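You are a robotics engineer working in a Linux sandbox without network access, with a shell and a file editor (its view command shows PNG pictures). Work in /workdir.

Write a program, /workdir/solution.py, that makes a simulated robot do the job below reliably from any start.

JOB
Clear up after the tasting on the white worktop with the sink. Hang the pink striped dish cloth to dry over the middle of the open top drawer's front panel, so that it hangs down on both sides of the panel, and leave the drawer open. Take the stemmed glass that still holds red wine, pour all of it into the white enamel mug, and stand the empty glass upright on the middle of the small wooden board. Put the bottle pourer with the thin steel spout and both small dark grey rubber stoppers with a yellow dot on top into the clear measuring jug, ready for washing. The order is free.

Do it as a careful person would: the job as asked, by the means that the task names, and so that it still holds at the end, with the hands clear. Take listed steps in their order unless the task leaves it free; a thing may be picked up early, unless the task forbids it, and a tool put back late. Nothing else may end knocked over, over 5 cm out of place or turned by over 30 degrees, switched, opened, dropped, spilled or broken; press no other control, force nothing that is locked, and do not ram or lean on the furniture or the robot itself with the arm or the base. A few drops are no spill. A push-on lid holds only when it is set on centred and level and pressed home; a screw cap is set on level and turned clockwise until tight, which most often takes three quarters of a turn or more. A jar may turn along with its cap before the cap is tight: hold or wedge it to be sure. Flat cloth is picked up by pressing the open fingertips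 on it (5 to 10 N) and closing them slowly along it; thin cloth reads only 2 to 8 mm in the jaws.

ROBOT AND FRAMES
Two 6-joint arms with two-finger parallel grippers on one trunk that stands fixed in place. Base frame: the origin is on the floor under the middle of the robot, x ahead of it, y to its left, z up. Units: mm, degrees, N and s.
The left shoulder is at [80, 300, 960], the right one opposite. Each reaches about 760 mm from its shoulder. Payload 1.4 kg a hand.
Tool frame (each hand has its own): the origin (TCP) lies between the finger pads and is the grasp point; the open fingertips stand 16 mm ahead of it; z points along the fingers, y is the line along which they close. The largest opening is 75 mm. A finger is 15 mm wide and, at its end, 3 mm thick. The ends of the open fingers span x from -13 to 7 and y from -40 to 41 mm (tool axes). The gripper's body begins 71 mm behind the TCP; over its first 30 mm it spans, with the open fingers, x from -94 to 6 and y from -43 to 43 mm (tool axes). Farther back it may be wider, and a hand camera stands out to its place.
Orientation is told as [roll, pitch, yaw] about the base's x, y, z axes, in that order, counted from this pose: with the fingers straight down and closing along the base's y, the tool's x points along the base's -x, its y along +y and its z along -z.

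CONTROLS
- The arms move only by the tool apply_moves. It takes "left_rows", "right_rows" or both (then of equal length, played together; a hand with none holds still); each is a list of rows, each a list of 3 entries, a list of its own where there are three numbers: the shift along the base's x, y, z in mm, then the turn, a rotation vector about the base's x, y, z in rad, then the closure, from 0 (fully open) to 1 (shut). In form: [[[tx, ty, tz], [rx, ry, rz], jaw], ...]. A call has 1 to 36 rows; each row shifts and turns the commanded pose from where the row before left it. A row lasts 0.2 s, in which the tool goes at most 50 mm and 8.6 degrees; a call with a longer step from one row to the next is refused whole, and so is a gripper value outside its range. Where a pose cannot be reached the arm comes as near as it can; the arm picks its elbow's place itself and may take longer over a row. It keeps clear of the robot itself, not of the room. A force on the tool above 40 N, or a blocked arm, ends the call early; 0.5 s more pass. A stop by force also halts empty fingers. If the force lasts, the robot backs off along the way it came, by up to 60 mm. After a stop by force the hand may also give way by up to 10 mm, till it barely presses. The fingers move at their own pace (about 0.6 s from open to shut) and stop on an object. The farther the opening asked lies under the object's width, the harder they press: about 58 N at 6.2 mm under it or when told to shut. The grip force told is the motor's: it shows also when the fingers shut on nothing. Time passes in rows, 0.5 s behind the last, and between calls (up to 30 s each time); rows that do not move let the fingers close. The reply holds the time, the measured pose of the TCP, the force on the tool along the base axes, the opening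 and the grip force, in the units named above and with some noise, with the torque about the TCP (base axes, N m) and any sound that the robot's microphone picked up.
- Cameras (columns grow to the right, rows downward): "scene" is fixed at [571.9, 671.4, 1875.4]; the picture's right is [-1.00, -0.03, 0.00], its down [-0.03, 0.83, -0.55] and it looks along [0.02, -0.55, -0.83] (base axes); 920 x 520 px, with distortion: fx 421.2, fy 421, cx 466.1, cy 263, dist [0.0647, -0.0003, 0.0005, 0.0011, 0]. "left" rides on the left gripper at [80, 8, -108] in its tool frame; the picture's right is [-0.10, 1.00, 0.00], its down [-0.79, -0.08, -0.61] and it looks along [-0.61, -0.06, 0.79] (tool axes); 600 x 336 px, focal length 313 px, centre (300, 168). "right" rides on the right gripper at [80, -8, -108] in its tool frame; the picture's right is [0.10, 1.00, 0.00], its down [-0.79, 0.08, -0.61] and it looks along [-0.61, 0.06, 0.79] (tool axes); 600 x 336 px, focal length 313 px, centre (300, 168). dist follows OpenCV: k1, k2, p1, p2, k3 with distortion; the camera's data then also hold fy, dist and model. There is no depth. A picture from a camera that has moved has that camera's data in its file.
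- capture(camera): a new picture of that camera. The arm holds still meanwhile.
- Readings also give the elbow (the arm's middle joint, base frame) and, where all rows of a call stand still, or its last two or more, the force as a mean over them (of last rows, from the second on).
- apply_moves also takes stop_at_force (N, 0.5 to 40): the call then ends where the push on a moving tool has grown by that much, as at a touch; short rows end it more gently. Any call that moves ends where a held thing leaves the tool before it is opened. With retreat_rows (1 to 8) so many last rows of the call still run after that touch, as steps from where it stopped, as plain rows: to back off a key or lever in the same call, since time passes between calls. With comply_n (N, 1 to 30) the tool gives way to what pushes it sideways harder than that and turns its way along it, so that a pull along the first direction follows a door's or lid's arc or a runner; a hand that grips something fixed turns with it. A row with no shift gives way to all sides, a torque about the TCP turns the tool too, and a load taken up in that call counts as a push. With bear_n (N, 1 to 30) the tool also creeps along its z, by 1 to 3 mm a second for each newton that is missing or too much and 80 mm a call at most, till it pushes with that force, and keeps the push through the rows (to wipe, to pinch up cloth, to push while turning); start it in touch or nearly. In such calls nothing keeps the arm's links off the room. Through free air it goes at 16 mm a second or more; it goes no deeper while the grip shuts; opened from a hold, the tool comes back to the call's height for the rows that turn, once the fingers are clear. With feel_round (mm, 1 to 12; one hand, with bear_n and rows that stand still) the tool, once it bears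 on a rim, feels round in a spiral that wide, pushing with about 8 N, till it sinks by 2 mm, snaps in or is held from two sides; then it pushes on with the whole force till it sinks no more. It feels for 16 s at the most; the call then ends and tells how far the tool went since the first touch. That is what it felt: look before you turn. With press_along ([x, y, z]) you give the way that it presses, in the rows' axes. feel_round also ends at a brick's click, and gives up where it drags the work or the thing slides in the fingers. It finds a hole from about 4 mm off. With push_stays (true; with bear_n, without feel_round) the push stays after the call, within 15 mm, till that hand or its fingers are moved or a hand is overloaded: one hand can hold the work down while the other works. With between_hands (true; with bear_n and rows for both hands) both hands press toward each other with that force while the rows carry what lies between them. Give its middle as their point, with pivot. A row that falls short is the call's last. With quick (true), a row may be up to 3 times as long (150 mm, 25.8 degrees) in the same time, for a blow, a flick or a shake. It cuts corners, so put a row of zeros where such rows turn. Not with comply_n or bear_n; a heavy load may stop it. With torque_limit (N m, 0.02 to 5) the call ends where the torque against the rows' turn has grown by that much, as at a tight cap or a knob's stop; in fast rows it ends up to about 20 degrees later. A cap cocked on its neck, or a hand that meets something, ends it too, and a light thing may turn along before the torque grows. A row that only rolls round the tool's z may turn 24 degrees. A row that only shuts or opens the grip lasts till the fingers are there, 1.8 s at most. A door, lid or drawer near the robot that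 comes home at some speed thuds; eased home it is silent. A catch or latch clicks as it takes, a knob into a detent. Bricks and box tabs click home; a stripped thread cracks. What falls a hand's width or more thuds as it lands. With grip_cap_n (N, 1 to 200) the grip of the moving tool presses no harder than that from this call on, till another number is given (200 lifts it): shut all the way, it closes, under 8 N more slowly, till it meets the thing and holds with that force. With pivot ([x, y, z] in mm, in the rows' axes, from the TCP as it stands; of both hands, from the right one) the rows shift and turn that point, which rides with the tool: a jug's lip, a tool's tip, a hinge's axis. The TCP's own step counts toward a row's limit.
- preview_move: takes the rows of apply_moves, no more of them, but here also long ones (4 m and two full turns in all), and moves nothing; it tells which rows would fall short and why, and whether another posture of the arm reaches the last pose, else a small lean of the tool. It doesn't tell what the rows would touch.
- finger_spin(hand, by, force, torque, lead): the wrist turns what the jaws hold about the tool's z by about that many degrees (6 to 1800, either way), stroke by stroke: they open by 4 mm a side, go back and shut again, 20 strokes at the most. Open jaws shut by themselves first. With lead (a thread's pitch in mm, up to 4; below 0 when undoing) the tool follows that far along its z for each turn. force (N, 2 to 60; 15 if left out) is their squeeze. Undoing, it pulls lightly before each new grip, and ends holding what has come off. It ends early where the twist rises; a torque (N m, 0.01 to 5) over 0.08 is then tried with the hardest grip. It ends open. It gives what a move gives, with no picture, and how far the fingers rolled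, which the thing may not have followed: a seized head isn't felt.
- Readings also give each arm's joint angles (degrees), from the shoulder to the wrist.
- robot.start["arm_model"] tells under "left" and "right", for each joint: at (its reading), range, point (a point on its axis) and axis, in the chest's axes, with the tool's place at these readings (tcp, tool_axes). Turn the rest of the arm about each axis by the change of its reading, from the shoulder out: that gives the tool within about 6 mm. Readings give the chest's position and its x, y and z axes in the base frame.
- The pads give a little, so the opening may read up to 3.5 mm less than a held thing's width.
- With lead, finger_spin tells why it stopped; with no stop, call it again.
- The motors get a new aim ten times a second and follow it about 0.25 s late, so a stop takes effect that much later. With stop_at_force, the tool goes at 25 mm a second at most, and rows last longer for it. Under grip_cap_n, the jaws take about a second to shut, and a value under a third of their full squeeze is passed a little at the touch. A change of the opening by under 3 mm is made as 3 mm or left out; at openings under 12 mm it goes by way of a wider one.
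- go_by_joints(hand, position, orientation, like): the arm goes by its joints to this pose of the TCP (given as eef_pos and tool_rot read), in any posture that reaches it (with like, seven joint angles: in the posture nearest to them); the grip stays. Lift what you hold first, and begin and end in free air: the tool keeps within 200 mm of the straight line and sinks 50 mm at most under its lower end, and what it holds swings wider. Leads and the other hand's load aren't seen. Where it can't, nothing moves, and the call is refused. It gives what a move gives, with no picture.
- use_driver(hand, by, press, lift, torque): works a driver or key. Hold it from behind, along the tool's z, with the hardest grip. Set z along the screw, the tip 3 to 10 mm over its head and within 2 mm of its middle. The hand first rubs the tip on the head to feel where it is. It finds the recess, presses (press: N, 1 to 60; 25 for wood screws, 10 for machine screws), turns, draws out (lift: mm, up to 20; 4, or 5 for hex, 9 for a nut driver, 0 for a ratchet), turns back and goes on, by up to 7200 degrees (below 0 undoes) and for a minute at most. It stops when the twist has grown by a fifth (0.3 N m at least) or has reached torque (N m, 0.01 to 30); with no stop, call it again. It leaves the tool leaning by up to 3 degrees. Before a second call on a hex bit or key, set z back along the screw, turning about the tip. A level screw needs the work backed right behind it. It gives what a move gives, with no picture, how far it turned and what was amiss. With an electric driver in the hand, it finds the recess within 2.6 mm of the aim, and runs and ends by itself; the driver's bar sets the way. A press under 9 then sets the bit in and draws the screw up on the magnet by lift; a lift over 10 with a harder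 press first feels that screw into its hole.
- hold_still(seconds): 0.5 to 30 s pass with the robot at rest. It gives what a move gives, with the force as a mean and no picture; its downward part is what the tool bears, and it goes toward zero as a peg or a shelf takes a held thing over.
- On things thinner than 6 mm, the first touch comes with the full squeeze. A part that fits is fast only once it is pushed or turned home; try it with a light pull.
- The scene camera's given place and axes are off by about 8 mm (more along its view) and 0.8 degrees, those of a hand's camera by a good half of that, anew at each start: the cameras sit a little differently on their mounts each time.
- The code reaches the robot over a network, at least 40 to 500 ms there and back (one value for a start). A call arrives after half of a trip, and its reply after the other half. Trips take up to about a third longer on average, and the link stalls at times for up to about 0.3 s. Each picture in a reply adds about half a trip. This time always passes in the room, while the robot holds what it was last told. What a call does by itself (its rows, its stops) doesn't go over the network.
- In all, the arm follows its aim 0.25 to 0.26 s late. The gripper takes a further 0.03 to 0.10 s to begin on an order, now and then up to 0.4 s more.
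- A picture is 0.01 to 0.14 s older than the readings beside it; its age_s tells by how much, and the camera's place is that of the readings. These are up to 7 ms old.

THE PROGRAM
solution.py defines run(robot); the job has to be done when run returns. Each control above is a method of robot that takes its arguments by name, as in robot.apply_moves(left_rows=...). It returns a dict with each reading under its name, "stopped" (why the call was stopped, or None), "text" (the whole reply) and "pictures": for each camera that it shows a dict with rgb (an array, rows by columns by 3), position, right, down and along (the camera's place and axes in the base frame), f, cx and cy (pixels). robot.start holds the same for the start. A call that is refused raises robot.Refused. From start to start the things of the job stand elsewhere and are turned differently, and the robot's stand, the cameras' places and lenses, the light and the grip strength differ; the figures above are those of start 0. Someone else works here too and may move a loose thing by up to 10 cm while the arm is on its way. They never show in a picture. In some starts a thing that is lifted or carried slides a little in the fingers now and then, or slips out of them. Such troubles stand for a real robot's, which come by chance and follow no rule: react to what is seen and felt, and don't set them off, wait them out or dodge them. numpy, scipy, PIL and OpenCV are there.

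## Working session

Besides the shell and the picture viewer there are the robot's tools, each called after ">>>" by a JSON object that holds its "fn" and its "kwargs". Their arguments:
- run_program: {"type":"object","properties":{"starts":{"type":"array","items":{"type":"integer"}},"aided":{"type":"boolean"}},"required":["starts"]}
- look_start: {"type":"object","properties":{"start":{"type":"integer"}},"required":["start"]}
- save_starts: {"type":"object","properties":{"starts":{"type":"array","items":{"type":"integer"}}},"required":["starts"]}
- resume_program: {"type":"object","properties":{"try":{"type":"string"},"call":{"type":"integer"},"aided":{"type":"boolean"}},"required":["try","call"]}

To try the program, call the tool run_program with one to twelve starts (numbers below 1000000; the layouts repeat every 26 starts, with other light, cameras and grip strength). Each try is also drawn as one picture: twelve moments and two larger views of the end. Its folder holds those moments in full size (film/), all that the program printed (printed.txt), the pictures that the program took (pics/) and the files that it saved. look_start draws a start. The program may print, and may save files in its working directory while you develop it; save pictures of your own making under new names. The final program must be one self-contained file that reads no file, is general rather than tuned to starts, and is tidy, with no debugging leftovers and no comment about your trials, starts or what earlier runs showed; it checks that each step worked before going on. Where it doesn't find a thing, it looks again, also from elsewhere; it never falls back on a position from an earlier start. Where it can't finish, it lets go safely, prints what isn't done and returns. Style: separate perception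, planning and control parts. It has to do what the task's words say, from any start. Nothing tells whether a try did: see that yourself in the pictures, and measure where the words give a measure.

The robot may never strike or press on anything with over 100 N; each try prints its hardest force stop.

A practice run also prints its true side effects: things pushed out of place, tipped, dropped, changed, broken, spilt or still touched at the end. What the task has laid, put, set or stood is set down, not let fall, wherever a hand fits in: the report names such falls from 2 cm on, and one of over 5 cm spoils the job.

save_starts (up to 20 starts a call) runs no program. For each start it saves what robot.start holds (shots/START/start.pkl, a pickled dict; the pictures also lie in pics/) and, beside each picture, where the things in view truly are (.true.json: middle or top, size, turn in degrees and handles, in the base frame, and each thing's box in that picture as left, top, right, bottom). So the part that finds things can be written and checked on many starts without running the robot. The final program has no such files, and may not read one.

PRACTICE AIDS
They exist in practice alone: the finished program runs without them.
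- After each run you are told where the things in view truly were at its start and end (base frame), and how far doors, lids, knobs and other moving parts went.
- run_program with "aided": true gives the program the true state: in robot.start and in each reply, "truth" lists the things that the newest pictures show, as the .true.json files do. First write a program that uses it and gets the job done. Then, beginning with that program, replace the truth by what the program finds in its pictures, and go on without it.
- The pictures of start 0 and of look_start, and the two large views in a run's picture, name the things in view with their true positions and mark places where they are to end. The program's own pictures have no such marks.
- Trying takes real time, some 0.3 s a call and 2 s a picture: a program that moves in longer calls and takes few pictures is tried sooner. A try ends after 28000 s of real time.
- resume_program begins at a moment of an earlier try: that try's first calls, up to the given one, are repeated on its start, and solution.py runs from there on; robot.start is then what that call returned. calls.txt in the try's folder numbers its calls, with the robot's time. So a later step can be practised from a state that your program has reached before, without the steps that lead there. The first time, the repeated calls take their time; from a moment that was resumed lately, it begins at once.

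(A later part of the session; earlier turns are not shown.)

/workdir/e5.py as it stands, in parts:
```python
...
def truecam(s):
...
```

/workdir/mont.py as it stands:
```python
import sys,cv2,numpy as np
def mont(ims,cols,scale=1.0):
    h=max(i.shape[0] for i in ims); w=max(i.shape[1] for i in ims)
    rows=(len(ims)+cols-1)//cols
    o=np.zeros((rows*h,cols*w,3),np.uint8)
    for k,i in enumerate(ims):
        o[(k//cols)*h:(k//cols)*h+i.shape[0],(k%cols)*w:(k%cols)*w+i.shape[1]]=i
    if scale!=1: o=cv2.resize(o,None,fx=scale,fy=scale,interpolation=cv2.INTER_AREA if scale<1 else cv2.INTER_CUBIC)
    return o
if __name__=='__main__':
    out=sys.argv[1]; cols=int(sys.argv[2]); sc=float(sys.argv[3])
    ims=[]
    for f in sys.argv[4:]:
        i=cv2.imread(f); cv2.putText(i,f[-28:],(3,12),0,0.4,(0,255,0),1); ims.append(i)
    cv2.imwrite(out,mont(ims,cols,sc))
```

View /workdir/v/a.png

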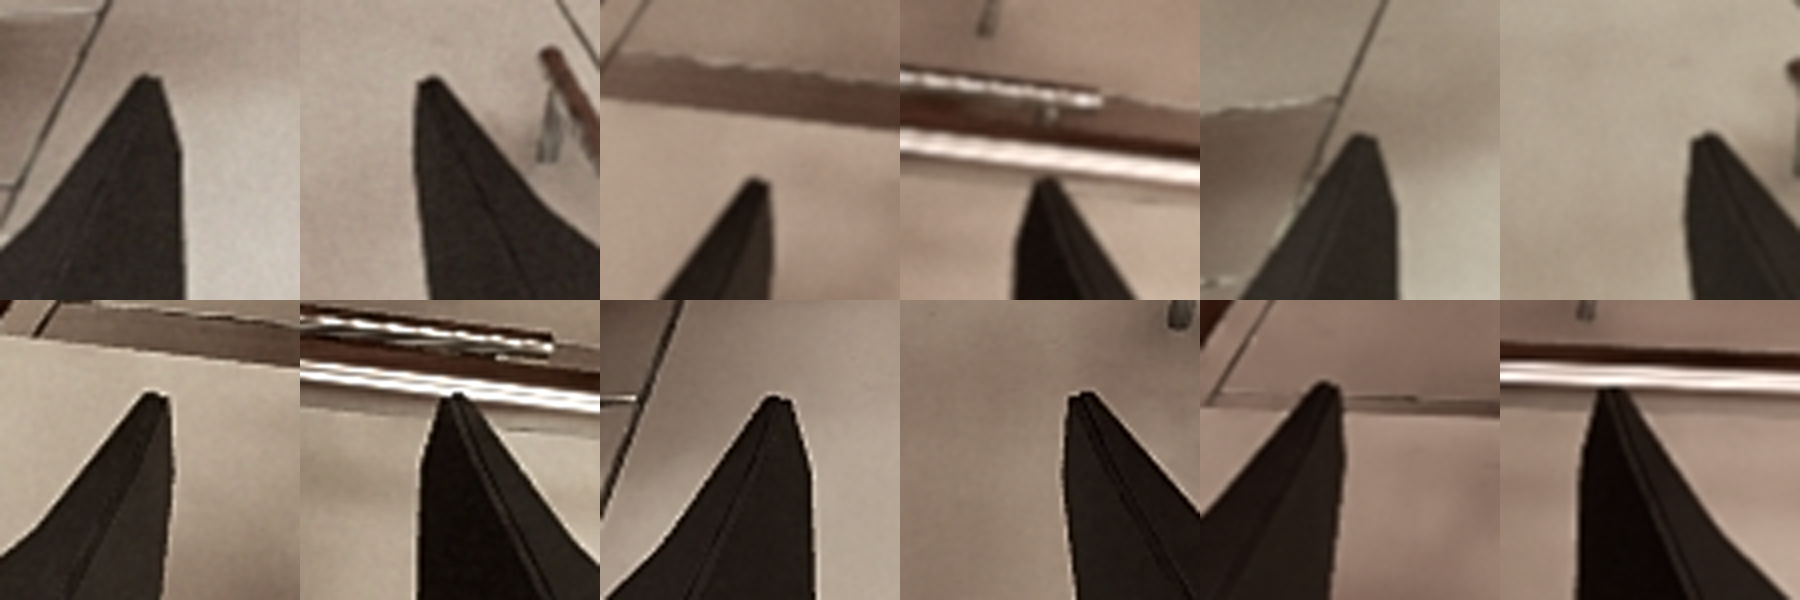

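```bash
mkdir -p /workdir/src; cd /workdir/src; cat > a_model.py <<'E'
"""Clear up after a wine tasting: hang the cloth, empty the glass, collect the small parts.

Parts: geometry and arm model, perception, planning, control, and the job itself.
Lengths are in mm and angles in degrees unless a name or a comment says otherwise.
"""
import cv2
import numpy as np
from scipy.optimize import least_squares
from scipy.spatial.transform import Rotation

# ======================================================================================
# Geometry and arm model
# ======================================================================================

WORKTOP_Z = 910.0
UP = np.array([0.0, 0.0, 1.0])
FINGERS_DOWN = np.diag([-1.0, 1.0, -1.0])
FULL_OPENING = 75.0
FINGERTIPS = np.array([[5.8, -39.4, 16.0], [5.8, 39.4, 16.0]])
CAMERA_PLACE = {"left": np.array([80.0, 8.0, -108.0]), "right": np.array([80.0, -8.0, -108.0])}


class StepFailed(Exception):
    """A step of the job could not be done."""


def unit(vector):
    vector = np.asarray(vector, float)
    return vector / np.linalg.norm(vector, axis=-1, keepdims=True)


def turn(vector):
    """Rotation matrix of a rotation vector in degrees."""
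    return cv2.Rodrigues(np.radians(np.asarray(vector, float)))[0]


def turn_vector(rotation):
    """Rotation vector, in degrees, of a rotation matrix."""
    return np.degrees(Rotation.from_matrix(rotation).as_rotvec())


def tool_rotation(yaw, pitch, roll=0.0):
    """Tool axes with the fingers raised by pitch from straight down, toward the heading yaw."""
    return turn([0, 0, yaw]) @ turn([0, -pitch, 0]) @ FINGERS_DOWN @ turn([0, 0, roll])


def heading(yaw):
    return np.array([np.cos(np.radians(yaw)), np.sin(np.radians(yaw)), 0.0])


def bearing(vector):
    return float(np.degrees(np.arctan2(vector[1], vector[0])))


def on_level(point, z):
    return np.array([point[0], point[1], z], float)


def ground_distance(a, b):
    return float(np.hypot(a[0] - b[0], a[1] - b[1]))


class Pose:
    """A position and a rotation matrix."""

    def __init__(self, position, rotation):
        self.position = np.array(position, float)
        self.rotation = np.array(rotation, float)

    def __matmul__(self, other):
        return Pose(self.to_world(other.position), self.rotation @ other.rotation)

    def inverse(self):
        return Pose(-self.position @ self.rotation, self.rotation.T)

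    def to_world(self, points):
        return np.asarray(points, float) @ self.rotation.T + self.position

    def to_local(self, points):
        return (np.asarray(points, float) - self.position) @ self.rotation

    def shifted(self, shift):
        return Pose(self.position + shift, self.rotation)

    def step_to(self, other):
        """Shift and rotation vector that lead to the other pose."""
        return other.position - self.position, turn_vector(other.rotation @ self.rotation.T)

    def toward(self, other, share):
        shift, swing = self.step_to(other)
        return Pose(self.position + share * shift, turn(share * swing) @ self.rotation)


def read_pose(reply, side):
    rotation = Rotation.from_euler("xyz", reply[side + "_tool_rot"], degrees=True).as_matrix()
    return Pose(reply[side + "_eef_pos"], rotation @ FINGERS_DOWN)


def picture_pose(picture):
    axes = np.array([picture["right"], picture["down"], picture["along"]], float).T
    return Pose(picture["position"], Rotation.from_matrix(axes).as_matrix())


class ArmModel:
    """Kinematics of one arm, and the errors that lie between its readings and the truth."""

    JOINTS = [0, 1, 3, 4, 5, 6]
    OFFSET, SAG, SHIFT = slice(0, 6), slice(6, 9), slice(9, 12)
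    MOUNT_SHIFT, MOUNT_TURN = slice(12, 15), slice(15, 18)
    USUAL_ERROR = np.r_[0, -0.6, 0, 0, 0, 0, 0.5, 0.3, 0.6, np.zeros(9)]
    ERROR_SPREAD = np.r_[0.5, 0.6, 0.6, 4, 3, 4, 0.2, 0.3, 0.6, 30, 20, 15, 3, 3, 5, 0.3, 0.3, 0.3]

    def __init__(self, start, side):
        data = start["arm_model"][side]
        chest = Pose(start["chest position"], np.array(start["chest axes"]).T)
        self.side = side
        self.home = np.array(data["at"], float)[self.JOINTS]
        self.limits = np.array(data["range"], float)[self.JOINTS]
        self.pivots = chest.to_world(np.array(data["point"])[self.JOINTS])
        self.axes = unit(np.array(data["axis"])[self.JOINTS] @ chest.rotation.T)
        self.home_pose = read_pose(start, side)
        camera = picture_pose(start["pictures"][side])
        self.mount = Pose(CAMERA_PLACE[side], self.home_pose.rotation.T @ camera.rotation)
        self.reading_bias = camera.position - self.home_pose.to_world(self.mount.position)
        self.error = self.USUAL_ERROR.copy()

    def _chain(self, joints):
        rotation, shift = np.eye(3), np.zeros(3)
        pivots, axes = np.empty((6, 3)), np.empty((6, 3))
        for i in range(6):
            pivots[i], axes[i] = rotation @ self.pivots[i] + shift, rotation @ self.axes[i]
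            rotation = rotation @ turn(self.axes[i] * (joints[i] - self.home[i]))
            shift = pivots[i] - rotation @ self.pivots[i]
        return Pose(shift, rotation) @ self.home_pose, pivots, axes

    def _true_chain(self, joints, error):
        pose, pivots, axes = self._chain(joints)
        lever = pose.to_world([-44.0, 0.0, -130.0]) - pivots[1:4]
        load = (axes[1:4, 1] * lever[:, 0] - axes[1:4, 0] * lever[:, 1]) / 300.0
        bent = joints + error[self.OFFSET]
        bent[1:4] += error[self.SAG] * load
        pose, pivots, axes = self._chain(bent)
        return pose.shifted(error[self.SHIFT]), pivots + error[self.SHIFT], axes

    def _solve(self, chain, goal, joints, margin):
        low, high = self.limits[:, 0] + margin, self.limits[:, 1] - margin
        joints = np.clip(joints, low, high)
        for _ in range(25):
            pose, pivots, axes = chain(joints)
            shift, swing = pose.step_to(goal)
            miss = np.r_[shift, 200.0 * np.radians(swing)]
            if np.linalg.norm(miss) < 0.1:
                return joints, True
            jacobian = np.vstack([np.cross(axes, pose.position - pivots).T, 200.0 * axes.T])
            damped = jacobian @ jacobian.T + 9.0 * np.eye(6)
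            step = np.degrees(jacobian.T @ np.linalg.solve(damped, miss))
            joints = np.clip(joints + step * min(1.0, 25.0 / np.abs(step).max()), low, high)
        return joints, False

    def reading_at(self, joints):
        """The tool pose that the robot reads at these joint angles."""
        return self._chain(joints)[0]

    def joints_of(self, reading, near):
        return self._solve(self._chain, reading, near, -10.0)[0]

    def joints_of_picture(self, picture, near):
        camera = picture_pose(picture).shifted(-self.reading_bias)
        return self.joints_of(camera @ self.mount.inverse(), near)

    def tool_at(self, joints, error=None):
        """Where the tool truly is at these joint angles."""
        return self._true_chain(joints, self.error if error is None else error)[0]

    def true_mount(self, error=None):
        error = self.error if error is None else error
        return self.mount @ Pose(error[self.MOUNT_SHIFT], turn(error[self.MOUNT_TURN]))

    def camera_at(self, joints, error=None):
        return self.tool_at(joints, error) @ self.true_mount(error)

    def joints_for(self, goal, near=None, margin=1.0):
        """Joint angles that truly bring the tool to the goal, or None if it is out of reach."""
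        joints, found = self._solve(lambda q: self._true_chain(q, self.error), goal,
                                    self.home if near is None else near, margin)
        return joints if found else None

    def bearing_of(self, point):
        """Heading from the arm's base to a point."""
        return bearing(np.asarray(point)[:2] - self.pivots[0, :2] - self.error[self.SHIFT][:2])
E
cat > b_view.py <<'E'


# ======================================================================================
# Perception: pictures and calibration
# ======================================================================================

def finger_corners(opening, side):
    """Corners of the wedge of one finger (side is -1 or 1) in the tool frame."""
    inner = opening / 2.0
    corners = [(x, inner + y, z) for x, y, z in (
        (6, 0, 16), (6, 3, 16), (-10, 0, 16), (-10, 3, 16), (-24, 0, -14), (-24, 6, -14),
        (6, 0, -58), (6, 23, -58), (-52, 0, -42), (-52, 16, -42))]
    return np.array(corners, float) * [1, side, 1]


def box_corners(xs, ys, zs):
    return np.array([(x, y, z) for x in xs for y in ys for z in zs], float)


def gripper_parts(opening):
    """Convex parts of the gripper, each as its corners in the tool frame."""
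    parts = [box_corners((-94, 6), (-45, 45), (-101, -66))]
    for side in (-1, 1):
        inner = side * opening / 2.0
        parts.append(finger_corners(opening, side))
        parts.append(np.vstack([box_corners((-94, 6), (inner, inner + side * 23), (-68, -56)),
                                box_corners((-52,), (inner, inner + side * 16), (-42,))]))
    return parts


class View:
    """A picture together with the best estimate of its camera's pose."""

    def __init__(self, picture, pose=None):
        self.rgb = np.ascontiguousarray(picture["rgb"])
        self.pose = picture_pose(picture) if pose is None else pose
        self.focal = float(picture["f"])
        self.matrix = np.array([[self.focal, 0.0, picture["cx"] - 0.5],
                                [0.0, picture.get("fy", self.focal), picture["cy"] - 0.5],
                                [0.0, 0.0, 1.0]])
        self.distortion = np.array(picture.get("dist", np.zeros(5)), float)
        self.hidden = np.zeros(self.rgb.shape[:2], np.uint8)
        self.joints = None
        self._segments = None

    def project(self, points, pose=None):
        """Pixels of points; those behind the camera land far outside the picture."""
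        local = (pose or self.pose).to_local(points)
        depth = np.maximum(local[..., 2], 1.0)
        x, y = np.clip(local[..., 0] / depth, -3, 3), np.clip(local[..., 1] / depth, -3, 3)
        k1, k2, p1, p2, k3 = self.distortion
        r2 = x * x + y * y
        bounded = np.minimum(r2, 2.0)
        radial = 1 + bounded * (k1 + bounded * (k2 + bounded * k3))
        bent = np.stack([x * radial + 2 * p1 * x * y + p2 * (r2 + 2 * x * x),
                         y * radial + p1 * (r2 + 2 * y * y) + 2 * p2 * x * y], -1)
        return bent * self.matrix.diagonal()[:2] + self.matrix[:2, 2]

    def local_rays(self, pixels):
        pixels = np.asarray(pixels, float).reshape(-1, 1, 2)
        flat = cv2.undistortPoints(pixels, self.matrix, self.distortion)[:, 0]
        return unit(np.c_[flat, np.ones(len(flat))])

    def rays(self, pixels):
        return self.local_rays(pixels) @ self.pose.rotation.T

    def on_plane(self, pixels, z):
        """Where the pixels' rays meet the level plane at height z."""
        rays = self.rays(pixels)
        fall = np.minimum(rays[:, 2:], -1e-3)
        return self.pose.position + rays * (z - self.pose.position[2]) / fall

    def hide(self, corners, margin):
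        """Mark the pixels covered by a convex body as showing nothing of the room."""
        hull = cv2.convexHull(np.round(self.project(corners)).astype(np.int32))
        cv2.fillConvexPoly(self.hidden, hull, 1)
        cv2.polylines(self.hidden, [hull], True, 1, 2 * int(margin) + 1)

    def shows(self, pixels, border=2):
        """Whether pixels lie in the picture and are not hidden by the robot."""
        height, width = self.hidden.shape
        x, y = pixels[..., 0], pixels[..., 1]
        inside = (x >= border) & (x <= width - 1 - border) & (y >= border) & (y <= height - 1 - border)
        rows, columns = np.clip(y + 0.5, 0, height - 1), np.clip(x + 0.5, 0, width - 1)
        return inside & (self.hidden[rows.astype(int), columns.astype(int)] == 0)

    def segments(self):
        """Straight edges: normals of their planes of sight, middle rays and lengths in pixels."""
        if self._segments is None:
            grey = cv2.cvtColor(self.rgb, cv2.COLOR_RGB2GRAY)
            found = cv2.createLineSegmentDetector().detect(grey)[0]
            ends = np.zeros((0, 2, 2)) if found is None else found.reshape(-1, 2, 2).astype(float)
            lengths = np.linalg.norm(ends[:, 0] - ends[:, 1], axis=1)
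            keep = (lengths > 16) & self.shows(ends.mean(1), 3)
            if not keep.any():
                return np.zeros((0, 3)), np.zeros((0, 3)), np.zeros(0)
            first, last = self.local_rays(ends[keep, 0]), self.local_rays(ends[keep, 1])
            self._segments = unit(np.cross(first, last)), unit(first + last), lengths[keep]
        return self._segments


def edge_misalignment(view, rotation):
    """For each straight edge, its angle from the nearest axis of the room."""
    normals, middles, _ = view.segments()
    across = np.sqrt(np.maximum(1 - (middles @ rotation.T) ** 2, 0.02))
    angles = np.degrees(normals @ rotation.T / across)
    return angles[np.arange(len(angles)), np.abs(angles).argmin(1)]


def edge_residuals(view, rotation, tolerance):
    """Misalignments in units of their spread, bounded so that stray edges do not pull."""
    lengths = view.segments()[2]
    scaled = edge_misalignment(view, rotation) / np.hypot(tolerance, 20.0 / lengths)
    return np.sqrt(np.minimum(lengths, 150.0) / 60.0) * scaled / np.sqrt(1 + scaled ** 2 / 2)


def level_scene_camera(view):
    """The scene camera's pose, turned so that the room's straight edges follow the axes."""
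    pose, swing = view.pose, np.zeros(3)
    for tolerance in (2.0, 1.0, 0.4):
        swing = least_squares(
            lambda w: np.r_[edge_residuals(view, turn(w) @ pose.rotation, tolerance), w / 0.8],
            swing, diff_step=1e-3, x_scale=1.0).x
    return Pose(pose.position, turn(swing) @ pose.rotation)


def find_fingertips(views, arm):
    """Pixels of the two open fingertips: what stays dark in all of a hand's pictures."""
    brightest = np.max([view.rgb.max(2) for view in views], axis=0)
    zoom, reach = 4, 28
    tips = []
    for x, y in np.round(views[0].project(FINGERTIPS, arm.mount)).astype(int):
        patch = brightest[y - reach:y + reach + 8, x - reach:x + reach]
        patch = cv2.resize(patch, None, fx=zoom, fy=zoom, interpolation=cv2.INTER_CUBIC)
        level = 0.55 * np.percentile(patch, 5) + 0.45 * np.percentile(patch, 70)
        dark = cv2.morphologyEx((patch < level).astype(np.uint8), cv2.MORPH_OPEN, np.ones((5, 5)))
        labels = cv2.connectedComponents(dark)[1]
        finger = np.bincount(labels[-1], minlength=2)[1:].argmax() + 1
        rows, columns = np.nonzero(labels == finger)
        if len(rows) == 0 or rows.min() == 0:
            return None
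        tip = np.array([columns[rows < rows.min() + 10].mean() + 0.5, rows.min()]) / zoom - 0.5
        tips.append(tip + [x - reach, y - reach])
    return np.array(tips)


def search_wrist_offsets(arm, views):
    """Coarse search for the wrist's joint offsets that square the pictures with the room."""
    steps = np.arange(-9.0, 9.1, 1.5)
    grid = np.stack(np.meshgrid(steps, steps, steps), -1).reshape(-1, 3)
    cost = ((grid / 5.0) ** 2).sum(1)
    for view in views:
        rotation = arm.camera_at(view.joints, arm.USUAL_ERROR).rotation
        probes = [arm.camera_at(view.joints, arm.USUAL_ERROR + np.eye(18)[k]) for k in (3, 4, 5)]
        axes = np.array([turn_vector(probe.rotation @ rotation.T) for probe in probes])
        cost += [np.sum(edge_residuals(view, turn(offsets @ axes) @ rotation, 1.2) ** 2)
                 for offsets in grid]
    return grid[cost.argmin()]


def calibrate_arm(arm, views, fingertips, sightings=()):
    """Fit the arm's errors to the room's edges, the fingertips and sighted landmarks.

    A sighting is (view, point in the room, pixel).
    """
    def residuals(error, tolerance):
        poses = {view: arm.camera_at(view.joints, error) for view in views}
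        parts = [(error - arm.USUAL_ERROR) / arm.ERROR_SPREAD,
                 (arm.tool_at(arm.home, error).position - arm.home_pose.position) / 8.0]
        parts += [edge_residuals(view, pose.rotation, tolerance) for view, pose in poses.items()]
        if fingertips is not None:
            parts.append((views[0].project(FINGERTIPS, arm.true_mount(error)) - fingertips).ravel() / 0.7)
        for view, point, pixel in sightings:
            miss = (view.project(point, poses[view]) - pixel) / 2.0
            parts.append(miss / (1 + miss @ miss / 4) ** 0.25)
        return np.concatenate(parts)

    if not sightings:
        arm.error = arm.USUAL_ERROR.copy()
        arm.error[3:6] = search_wrist_offsets(arm, views)
        arm.error[arm.SHIFT] = arm.home_pose.position - arm.tool_at(arm.home).position
    for tolerance in (0.4,) if sightings else (1.0, 0.4):
        arm.error = least_squares(residuals, arm.error, args=(tolerance,), x_scale=arm.ERROR_SPREAD,
                                  ftol=1e-4, max_nfev=20).x
    for view in views:
        view.pose = arm.camera_at(view.joints)
E
cat > e_ctrl.py <<'E'


# ======================================================================================
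# Control
# ======================================================================================

class Hand:
    """Moves one arm in the room's frame and takes pictures with its camera."""

    MAX_ROWS = 36

    def __init__(self, robot, side):
        self.robot, self.side = robot, side
        self.arm = ArmModel(robot.start, side)
        self.joints = self.arm.home.copy()
        self.opening = FULL_OPENING
        self._take_in(robot.start)
        self.aim = self.reading
        self.goal_joints = self.joints.copy()
        self.lead = np.zeros(6)

    @property
    def pose(self):
        """Where the tool truly is."""
        return self.arm.tool_at(self.joints)

    @property
    def goal(self):
        """Where the tool was last sent."""
        return self.arm.tool_at(self.goal_joints)

    def _take_in(self, reply):
        self.reading = read_pose(reply, self.side)
        near = np.array(reply[self.side + "_joint angles"])[ArmModel.JOINTS]
        self.joints = self.arm.joints_of(self.reading, near)
        self.width = reply[self.side + "_width"]
        self.force = np.array(reply.get(self.side + "_mean force", reply[self.side + "_force"]))

    def _play(self, aims, **options):
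        """Send the arm through poses as it reads them; returns why it stopped early, if it did."""
        rows = []
        for aim in aims:
            shift, swing = self.aim.step_to(aim)
            parts = int(np.ceil(max(np.linalg.norm(shift) / 48.0, np.linalg.norm(swing) / 8.4, 1e-9)))
            row = [(shift / parts).tolist(), np.radians(swing / parts).tolist(),
                   1.0 - self.opening / FULL_OPENING]
            rows += [row] * parts
            self.aim = aim
        for first in range(0, len(rows), self.MAX_ROWS):
            reply = self.robot.apply_moves(**{self.side + "_rows": rows[first:first + self.MAX_ROWS]},
                                           **options)
            self._take_in(reply)
            if reply["stopped"]:
                self.forget_aim()
                return reply["stopped"]
        return None

    def forget_aim(self):
        """After a stop or a compliant move the robot aims at where the tool stands."""
        self.aim, self.goal_joints, self.lead = self.reading, self.joints.copy(), np.zeros(6)

    def follow(self, waypoints, speed=30.0, swing=6.0, keep_lead=False, **options):
        """Go through the waypoints, easing in and out; speed and swing are per row."""
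        path = self.arm_path(eased_path([self.goal] + list(waypoints), speed, swing))
        fade = np.ones(len(path)) if keep_lead else np.linspace(1, 0, len(path) + 1)[1:]
        aims = [self.arm.reading_at(self._within_limits(q + share * self.lead))
                for q, share in zip(path, fade)]
        self.goal_joints, self.lead = path[-1], self.lead * fade[-1]
        return self._play(aims + aims[-1:], **options)

    def arm_path(self, poses):
        path, joints = [], self.goal_joints
        for pose in poses:
            joints = self.arm.joints_for(pose, joints, margin=0.0)
            if joints is None:
                raise StepFailed(f"the {self.side} arm cannot reach {np.round(pose.position)}")
            path.append(joints)
        return path

    def _within_limits(self, joints):
        return np.clip(joints, self.arm.limits[:, 0], self.arm.limits[:, 1])

    def settle(self, tolerance=2.0, tries=5):
        """Lead the soft joints by what they lag until the tool is at its goal."""
        for _ in range(tries):
            if np.linalg.norm(self.goal.position - self.pose.position) < tolerance:
                return
            self.lead = np.clip(self.lead + self.goal_joints - self.joints, -2.5, 2.5)
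            aim = self.arm.reading_at(self._within_limits(self.goal_joints + self.lead))
            if self._play([aim, aim]):
                return

    def move(self, *waypoints, tolerance=None, **options):
        """Follow waypoints through free air, and settle at the last if a tolerance is given."""
        stopped = self.follow(waypoints, **options)
        if stopped:
            raise StepFailed(f"the {self.side} hand was stopped: {stopped}")
        if tolerance:
            self.settle(tolerance)

    def set_opening(self, opening, rows=1, **options):
        """Open or shut the fingers in so many steps; returns the width they come to."""
        still = [[0.0, 0.0, 0.0], [0.0, 0.0, 0.0]]
        steps = np.linspace(self.opening, opening, rows + 1)[1:]
        commands = [still + [float(1.0 - step / FULL_OPENING)] for step in list(steps) + [opening] * 2]
        self.opening = opening
        self._take_in(self.robot.apply_moves(**{self.side + "_rows": commands}, **options))
        return self.width

    def wait(self, seconds):
        self._take_in(self.robot.hold_still(seconds=seconds))

    def look(self):
        picture = self.robot.capture(camera=self.side)["pictures"][self.side]
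        self.joints = self.arm.joints_of_picture(picture, self.joints)
        view = View(picture, self.arm.camera_at(self.joints))
        view.joints = self.joints.copy()
        for part in gripper_parts(self.width):
            view.hide(self.pose.to_world(part), 3)
        return view
E
cat > d_plan.py <<'E'


# ======================================================================================
# Planning
# ======================================================================================

def eased_path(waypoints, speed, swing):
    """Poses, one a row, along the waypoints, with a gentle start and stop."""
    legs = []
    for start, end in zip(waypoints, waypoints[1:]):
        shift, swing_vector = start.step_to(end)
        legs.append(max(np.linalg.norm(shift) / speed, np.linalg.norm(swing_vector) / swing, 1e-6))
    marks = np.r_[0.0, np.cumsum(legs)]
    rows = int(np.ceil(marks[-1])) + 2
    pace = np.minimum(np.minimum(np.arange(1, rows + 1), np.arange(rows, 0, -1)), 3)
    poses = []
    for along in marks[-1] * np.cumsum(pace) / pace.sum():
        leg = min(np.searchsorted(marks, along, side="right"), len(legs)) - 1
        poses.append(waypoints[leg].toward(waypoints[leg + 1], (along - marks[leg]) / legs[leg]))
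    return poses
E
cat > dev_log.py <<'E'


import pickle, time as _time, traceback
np.set_printoptions(precision=1, suppress=True, linewidth=170)
class Logged:
    def __init__(s, robot):
        s.r = robot; s.start = robot.start; s.Refused = robot.Refused; s.log = [('start', {}, robot.start)]
        s.truth = list(robot.start.get('truth') or [])
    def __getattr__(s, name):
        f = getattr(s.r, name)
        def call(**k):
            r = f(**k); s.log.append((name, k, r))
            if r.get('truth'): s.truth = r['truth']
            if r.get('stopped'): print('  [stopped]', len(s.log) - 1, r['stopped'])
            for line in r['text'].split('\n'):
                if any(w in line.lower() for w in ('sound', 'heard', 'microphone', 'short')): print('  [note]', len(s.log) - 1, line[:200])
            return r
        return call
    def save(s):
        pickle.dump(s.log, open('log.pkl', 'wb'))
def true_things(robot, name):
    return [t for t in robot.truth if t['name'] == name]
def yellow_dots(rgb):
    h = cv2.cvtColor(rgb, cv2.COLOR_RGB2HSV)
    m = ((h[..., 0] > 14) & (h[..., 0] < 30) & (h[..., 1] > 130) & (h[..., 2] > 80)).astype(np.uint8)
    n, l, st, c = cv2.connectedComponentsWithStats(m)
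    return np.array([c[i] for i in range(1, n) if 8 < st[i, 4] < 400] or [[-99, -99]])
def dev_calibrate(robot, hand, poses):
    views = []
    for p, o in poses:
        hand.move(Pose(p, tool_rotation(*o))); views.append(hand.look())
    t0 = _time.time()
    tips = find_fingertips(views, hand.arm); calibrate_arm(hand.arm, views, tips)
    X = [np.array(t['centre']) + [0, 0, 16] for t in robot.start['truth'] if t['name'] == 'vacuum stopper']
    S = []
    for v in views:
        D = yellow_dots(v.rgb)
        for x in X:
            d = np.linalg.norm(D - v.project(x), axis=1)
            if d.min() < 22: S.append((v, x, D[d.argmin()]))
    if S: calibrate_arm(hand.arm, views, tips, S)
    print(hand.side, 'calib', hand.arm.error, len(S), 'res', np.array([np.linalg.norm(v.project(x) - u) for v, x, u in S]), round(_time.time() - t0, 1))
def run(robot):
    robot = Logged(robot)
    try: experiment(robot)
    except Exception: traceback.print_exc()
    finally: robot.save()
E
cd ..; cat > build.sh <<'E'
#!/bin/bash
# build.sh [dev files...]
cd /workdir; cat src/[a-f]_*.py > lib.py; cat lib.py "$@" > solution.py; python3 -m py_compile solution.py
E
chmod +x build.sh
cat > x1.py <<'E'
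def experiment(robot):
    L = Hand(robot, 'left'); R = Hand(robot, 'right')
    L.move(Pose([400, 300, 1000], tool_rotation(0, 10)))
    dev_calibrate(robot, L, [([400, 300, 1090], (0, 24)), ([470, 330, 1050], (15, 27)), ([500, 280, 990], (0, 38)), ([500, 230, 1010], (-5, 58))])
    T = robot.start['truth']
    g = np.array([t for t in T if 'glass' in t['name']][0]['centre']); g[2] = 910
    mug = np.array([t for t in T if 'mug' in t['name']][0]['centre']) - [16, 0, 0]; mug[2] = 990
    board = np.array([t for t in T if 'lid' in t['name']][0]['centre']); board[2] = 920
    R.move(Pose([380, -300, 1000], tool_rotation(0, 10)), Pose([500, -150, 1100], tool_rotation(45, 45)))
    yaw = L.arm.bearing_of(g); rot = tool_rotation(yaw, 80)
    grasp = Pose(g + [0, 0, 98] + 4 * heading(yaw), rot)
    L.move(grasp.shifted(-90 * heading(yaw)), tolerance=1.5); L.look()
    L.move(grasp.shifted(-45 * heading(yaw)), speed=10, keep_lead=True, tolerance=1.5); L.look()
    L.move(grasp, speed=10, keep_lead=True, tolerance=1.5); L.look()
    print('width', L.set_opening(0, grip_cap_n=20), L.force); L.look()
    held = L.pose.inverse() @ Pose(g, np.eye(3))
    L.move(grasp.shifted([0, 0, 40]), speed=8); print('width', L.width); L.look(); R.look()
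    yaw = L.arm.bearing_of(mug) - 4
    side = heading(yaw + 90)
    def pour(a, up):
        Rg = turn(-a * heading(yaw)) @ turn([0, 0, yaw - L.arm.bearing_of(g)])
        lip = np.array([0, 0, 152.]) + 23 * heading(L.arm.bearing_of(g) + 90)
        return Pose(mug + [0, 0, up] - 12 * side - Rg @ lip, Rg) @ held.inverse()
    P = [pour(a, up) for a, up in ((30, 120), (45, 85), (60, 60))]
    L.move(L.goal.shifted([0, 0, 60]), *P, speed=12, swing=4, tolerance=3)
    for a, up in ((70, 50), (80, 42), (90, 35), (100, 30), (108, 28), (115, 28)):
        L.move(pour(a, up), speed=8, swing=2); L.wait(1)
        print(a, L.joints, L.pose.position - L.goal.position, L.width); R.look(); L.look()
    robot.capture(camera='scene'); print([t for t in robot.truth if 'glass' in t['name'] or 'mug' in t['name']])
    L.move(pour(90, 40), *P[::-1], speed=12, swing=4)
    yb = L.arm.bearing_of(board)
    put = Pose(board, turn([0, 0, yb - L.arm.bearing_of(g)])) @ held.inverse()
    L.move(put.shifted([0, 0, 90] - 30 * heading(yb)), put.shifted([0, 0, 30]), speed=15, swing=4, tolerance=2); R.look()
    for h in (20, 12, 6, 2, -2, -6):
        L.move(put.shifted([0, 0, h]), speed=4, keep_lead=True); print(h, L.pose.position - put.position, L.force)
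    R.look()
    L.set_opening(75, rows=4)
    L.move(L.goal.shifted(-80 * heading(yb)), speed=10, keep_lead=True); R.look(); robot.capture(camera='scene')
E
./build.sh src/dev_log.py x1.py
```

```text
(no output)
```

>>> {"fn": "run_program", "kwargs": {"starts": [9], "aided": true}}

```text
start 9: the program ran to its end; ended at 32 s after 23 calls; force stops 0; side effects: used glass is still touched; picture: runs/006_start9/film.png
truly, at the start (base frame, mm): dish cloth middle [721.0, -199.0, 911.0], its own corners [[563.0, -354.0, 907.0], [865.0, -357.0, 911.0], [873.0, -53.0, 911.0], [571.0, -51.0, 910.0]], 100% lying open; used tasting glass middle [650.0, 200.0, 986.0], turned 0.0 degrees; enamel mug middle [785.0, 190.0, 950.0], turned 0.0 degrees; wooden box lid middle [641.0, 44.0, 915.0], turned -78.0 degrees; vacuum stopper middle [610.0, 280.0, 927.0], turned 0.0 degrees; measuring jug middle [626.0, 475.0, 984.0], turned 90.0 degrees; vacuum stopper middle [610.0, 340.0, 927.0], turned 0.0 degrees; bottle pourer middle [687.0, 310.0, 948.0], turned 0.0 degrees; top drawer middle [674.0, -209.0, 787.0], slid to 150.0 (shut 0.0, open 475.0); opened wine bottle middle [355.0, -665.0, 1030.0], turned 180.0 degrees; opened wine bottle middle [245.0, -665.0, 1030.0], turned 180.0 degrees
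truly, at the end (base frame, mm): dish cloth middle [721.0, -199.0, 911.0], its own corners [[563.0, -354.0, 907.0], [865.0, -357.0, 911.0], [873.0, -53.0, 911.0], [571.0, -51.0, 910.0]], 100% lying open; used tasting glass middle [643.0, 201.0, 989.0], turned 0.0 degrees; enamel mug middle [785.0, 190.0, 950.0], turned 0.0 degrees; wooden box lid middle [641.0, 44.0, 915.0], turned -78.0 degrees; vacuum stopper middle [610.0, 280.0, 927.0], turned 0.0 degrees; measuring jug middle [626.0, 475.0, 984.0], turned 90.0 degrees; vacuum stopper middle [610.0, 340.0, 927.0], turned 0.0 degrees; bottle pourer middle [687.0, 310.0, 948.0], turned 0.0 degrees; top drawer middle [674.0, -209.0, 787.0], slid to 150.0 (shut 0.0, open 475.0); spray bottle middle [1085.0, 120.0, 1045.0], turned -90.0 degrees
truly, parts that move: top drawer slides from 0 (shut) to 475 (open) mm: 150 at the start, 150 to 150 on the way, 150 at the end
left calib [ -0.4  -1.   -0.1  -5.9  -0.4   0.6   0.4   0.3   0.7 -25.9  -2.6   2.9  -3.3   1.2   0.6   0.   -0.1   0. ] 7 res [0.7 1.2 1.9 2.5 1.8 1.1 1.2] 2.7
width 62.4 [-4.   0.5  0.2]
width 62.4
Traceback (most recent call last):
  File "solution.py", line 561, in run
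    try: experiment(robot)
         ~~~~~~~~~~^^^^^^^
  File "solution.py", line 588, in experiment
    L.move(L.goal.shifted([0, 0, 60]), *P, speed=12, swing=4, tolerance=3)
    ~~~~~~^^^^^^^^^^^^^^^^^^^^^^^^^^^^^^^^^^^^^^^^^^^^^^^^^^^^^^^^^^^^^^^^
  File "solution.py", line 491, in move
    stopped = self.follow(waypoints, **options)
  File "solution.py", line 460, in follow
    path = self.arm_path(eased_path([self.goal] + list(waypoints), speed, swing))
  File "solution.py", line 472, in arm_path
    raise StepFailed(f"the {self.side} arm cannot reach {np.round(pose.position)}")
<run_path>.StepFailed: the left arm cannot reach [ 748.  140. 1079.]
```

```bash
cd /workdir; cat > calls.py <<'E'
import pickle,sys,numpy as np
L=pickle.load(open(sys.argv[1]+'/log.pkl','rb')); h=sys.argv[2]; a=int(sys.argv[3]); b=int(sys.argv[4]) if len(sys.argv)>4 else len(L)
for i,(n,k,r) in list(enumerate(L))[a:b]:
    if n=='capture': print(i,n,k['camera']); continue
    rows=k.get(h+'_rows')
    if n=='apply_moves' and not rows: continue
    if h+'_eef_pos' in r: print(i,n[:5],len(rows) if rows else '',np.sum([x[0] for x in rows],0).round() if rows else '',{a:b for a,b in k.items() if 'rows' not in a},r['time'],r[h+'_eef_pos'],r.get(h+'_mean force',r[h+'_force']),r[h+'_width'],r[h+'_finger_force'],r['stopped'] or '')
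E
python3 calls.py runs/006_start9 left 9; python3 mont.py v/a.png 3 1 $(ls runs/006_start9/pics/0*_left.png | tail -n 5) $(ls runs/006_start9/pics/0*_right.png | tail -n 1)
```

```text
9 capture left
11 apply 6 [ 81. -14. -31.] {} 19.6 [582.1, 214.6, 984.7] [0.4, 0.2, 3.1] 74.9 0.1 
12 apply 2 [ 0.  1. -3.] {} 20.6 [582.7, 214.9, 982.2] [-1.8, -0.4, 2.6] 74.9 0.0 
13 capture left
14 apply 8 [44. -7.  0.] {} 23.1 [624.8, 207.0, 980.9] [-4.2, 0.0, 0.3] 74.9 0.1 
15 apply 2 [2. 1. 1.] {} 24.1 [626.4, 208.4, 982.0] [-5.0, 0.4, 0.3] 74.9 0.0 
16 capture left
17 apply 8 [44. -7.  0.] {} 26.6 [671.8, 201.5, 983.2] [-5.5, 0.3, 0.1] 74.9 0.1 
18 capture left
19 apply 3 [0. 0. 0.] {'grip_cap_n': 20} 29.0 [671.8, 201.3, 983.0] [-4.01, 0.51, 0.19] 62.4 17.0 
20 capture left
21 apply 9 [-2. -2. 43.] {} 31.7 [664.3, 201.9, 987.8] [-0.1, 0.1, -5.0] 62.4 17.6 
22 capture left
23 capture right
```

View /workdir/v/a.png

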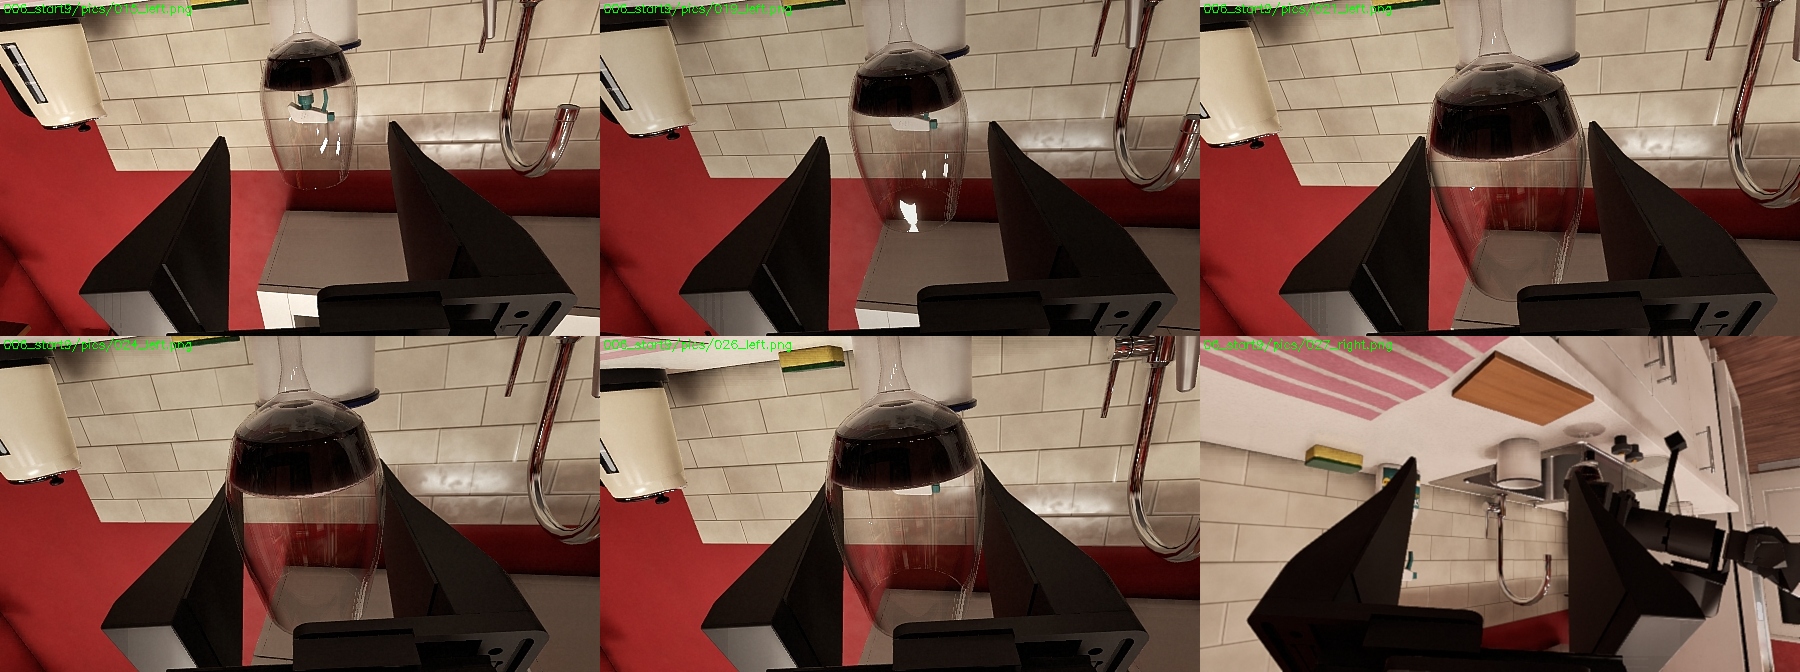

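```bash
cd /workdir; cat > e10.py <<'E'
from lib import *
import pickle,sys
np.set_printoptions(precision=2,suppress=True,linewidth=170)
P=[([400,300,1000],(0,10)),([400,300,1100],(0,22)),([420,200,1090],(-25,25)),([420,380,1090],(15,25)),([540,285,990],(0,35)),([480,285,1010],(0,40)),([540,220,1010],(-10,60)),([540,220,1010],(-10,75)),
        ([520,220,1200],(-10,80)),([700,120,1200],(-15,85)),([700,120,1200],(-15,85,60)),([700,120,1200],(-15,85,110)),([700,120,1200],(-15,85,0)),([700,120,1200],(-15,85,-60)),([700,120,1200],(-15,85,-110)),
        ([660,40,1190],(-22,80)),([680,20,1030],(-25,75)),([560,60,1150],(-25,55)),([500,300,1180],(0,50)),([580,450,1150],(15,58)),([400,300,1100],(0,22))]
for s in (2,3,5,9):
    A=ArmModel(pickle.load(open(f'shots/{s}/start.pkl','rb')),'left')
    M=[r for r in pickle.load(open(f'runs/005_start{s}/log.pkl','rb')) if not r['pictures']]
    prev=A.home_pose; D=[]
    for (p,o),r in zip(P,M):
        q=A.joints_of(read_pose(r,'left'),np.array(r['left_joint angles'])[A.JOINTS]); G=Pose(p,tool_rotation(*o))
        qc=A.joints_of(G,q); v=qc-A.joints_of(prev.toward(G,.8),qc); prev=G
        pose,pv,ax=A._chain(q)
        tau=np.cross(ax,pose.position-pv)@np.array(r['left_force'])/1000+ax@np.array(r['left_ft_torque'])
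        D.append([q-qc,tau,v])
    D=np.array(D); lag,tau,v=D[:,0],D[:,1],D[:,2]
    print(s,'k Nm/rad',(tau*tau).sum(0)/(np.radians(lag)*tau).sum(0),'corr',np.array([np.corrcoef(lag[:,j],tau[:,j])[0,1] for j in range(6)]))
    print('   lag moving+',np.array([np.median(lag[v[:,j]>.4,j]) for j in range(6)]),'moving-',np.array([np.median(lag[v[:,j]<-.4,j]) for j in range(6)]))
L=pickle.load(open('runs/006_start9/log.pkl','rb')); A=ArmModel(L[0][2],'left'); aim=A.home_pose
for n,k,r in L[1:]:
    if 'left_rows' not in k: continue
    for row in k['left_rows']: aim=Pose(aim.position+row[0],turn(np.degrees(row[1]))@aim.rotation)
    q=A.joints_of(read_pose(r,'left'),np.array(r['left_joint angles'])[A.JOINTS]); qc=A.joints_of(aim,q)
    pose,pv,ax=A._chain(q); tau=np.cross(ax,pose.position-pv)@np.array(r['left_force'])/1000+ax@np.array(r['left_ft_torque'])
    print(qc.round(1),q-qc,tau)
E
python3 e10.py
```

```text
2 k Nm/rad [ 1947.49 -1109.06   295.39  -325.4    288.04  -110.19] corr [-0.05 -0.12  0.46 -0.47  0.14 -0.15]
   lag moving+ [-0.27 -0.7  -0.39 -0.18 -0.29 -0.63] moving- [0.2  0.89 0.39 0.36 0.31 0.29]
3 k Nm/rad [ 309.54 -189.3   162.33 -296.44  378.25   57.16] corr [ 0.41 -0.46  0.42 -0.42  0.12  0.16]
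   lag moving+ [-0.34 -0.36 -0.69 -0.2  -0.38 -0.4 ] moving- [ 0.11  1.21 -0.17  0.41  0.25  0.42]
5 k Nm/rad [ 494.72  525.76  165.26 -228.79  171.97  -67.72] corr [ 0.16  0.1   0.36 -0.38  0.14 -0.12]
   lag moving+ [-0.19 -0.48 -0.52 -0.1  -0.18 -0.37] moving- [0.2  0.94 0.37 0.17 0.39 0.32]
9 k Nm/rad [ 135.62  136.63 2968.85  215.52  -96.7    38.81] corr [ 0.7   0.49  0.05  0.39 -0.39  0.32]
   lag moving+ [-0.19 -0.28 -0.64 -0.06 -0.29 -0.38] moving- [0.27 0.89 0.06 0.31 0.37 0.4 ]
[ 0.  15.7 81.  73.1 90.   0. ] [ 0.19  0.4   0.54 -0.56  0.08 -0.11] [ 0.14  0.53  0.29 -0.13 -0.06  0.02]
[ 0.   7.4 71.4 76.9 90.   0. ] [ 0.02  0.66  0.16 -0.34 -0.09  0.02] [ 0.06  0.92  1.1   0.42 -0.01 -0.02]
[-3.2 17.9 68.7 66.5 95.3 10.6] [ 0.24 -0.42  0.4   0.46 -0.37 -0.5 ] [ 0.34  0.44  0.96  0.79 -0.15 -0.07]
[ 3.1 12.1 93.9 35.5 91.9  2.5] [-0.15  0.43 -0.56  0.63  0.37  0.35] [-0.35 -0.34 -1.57 -1.17  0.15  0.04]
[ 10.5  -0.4 115.    7.   94.7   3. ] [-0.08  0.6  -0.73  0.92 -0.29 -0.02] [-0.31  0.01 -0.94 -0.65  0.07 -0.03]
[  9.4  15.5 117.9 -27.6  90.4  -0.6] [ 0.1  -0.36  0.02 -0.06  0.11  0.34] [-0.19 -1.49 -1.37 -0.65  0.08  0.04]
[  9.3  15.9 117.9 -27.6  90.3  -1. ] [ 0.18 -0.35 -0.07 -0.07  0.24  0.41] [ 0.31 -1.3  -0.68 -0.32 -0.08  0.09]
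[  9.3  24.6 105.7 -24.1  90.3  -1. ] [ 0.33 -0.59  0.65 -0.47  0.48  0.48] [ 0.36 -0.3   0.73  0.33 -0.09  0.09]
[  9.1  24.8 105.1 -23.7  89.9  -1.1] [ 0.25 -0.67  0.86 -0.74  0.26  0.39] [ 0.18 -0.31  0.92  0.43 -0.03  0.06]
[  9.1  33.7  91.2 -18.8  89.9  -1.1] [ 0.18 -0.52  0.4  -0.35  0.2   0.38] [ 0.31 -0.24  0.99  0.51 -0.06  0.1 ]
[  9.1  33.7  91.2 -18.8  89.9  -1.1] [ 0.24 -0.5   0.42 -0.39  0.36  0.37] [-0.33 -0.33  0.74  0.39  0.06  0.05]
[  9.4  30.5  86.5 -11.3  90.4  -0.6] [-0.03  1.62  1.38  1.86 -0.12 -0.14] [-0.03  2.9   2.22  1.   -0.01 -0.01]
```

```bash
cd /workdir; cat > e11.py <<'E'
from lib import *
import pickle
from mont import mont
from e5 import truecam
st=pickle.load(open('shots/9/start.pkl','rb')); A=ArmModel(st,'left')
A.error=np.array([-0.4,-1.,-0.1,-5.9,-0.4,0.6,0.4,0.3,0.7,-25.9,-2.6,2.9,-3.3,1.2,0.6,0,-.1,0])
pc=truecam(9)[0]; ims=[]
for r in pickle.load(open('runs/004_start9/log.pkl','rb')):
    if not r['pictures']: q=r; continue
    v=View(r['pictures']['scene'],picture_pose(pc)); T=A.tool_at(A.joints_of(read_pose(q,'left'),np.array(q['left_joint angles'])[A.JOINTS]))
    im=cv2.resize((255*(v.rgb[...,::-1]/255.)**0.55).astype(np.uint8),None,fx=2,fy=2,interpolation=cv2.INTER_CUBIC)
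    cam=A.mount.to_world(box_corners((-12,12),(-12,12),(-24,0)))
    for P in gripper_parts(q['left_width'])+[cam]:
        cv2.polylines(im,[cv2.convexHull((v.project(T.to_world(P))*2+.5).astype(np.int32))],True,(0,255,0))
    c=v.project(T.to_world([-10,0,-70])).astype(int); im=cv2.copyMakeBorder(im,300,300,300,300,0)
    ims.append(im[2*c[1]+20:2*c[1]+600,2*c[0]+50:2*c[0]+500])
cv2.imwrite('v/a.png',mont([ims[i] for i in (0,1,2,4)],4))
E
python3 e11.py
```

```text
(no output)
```

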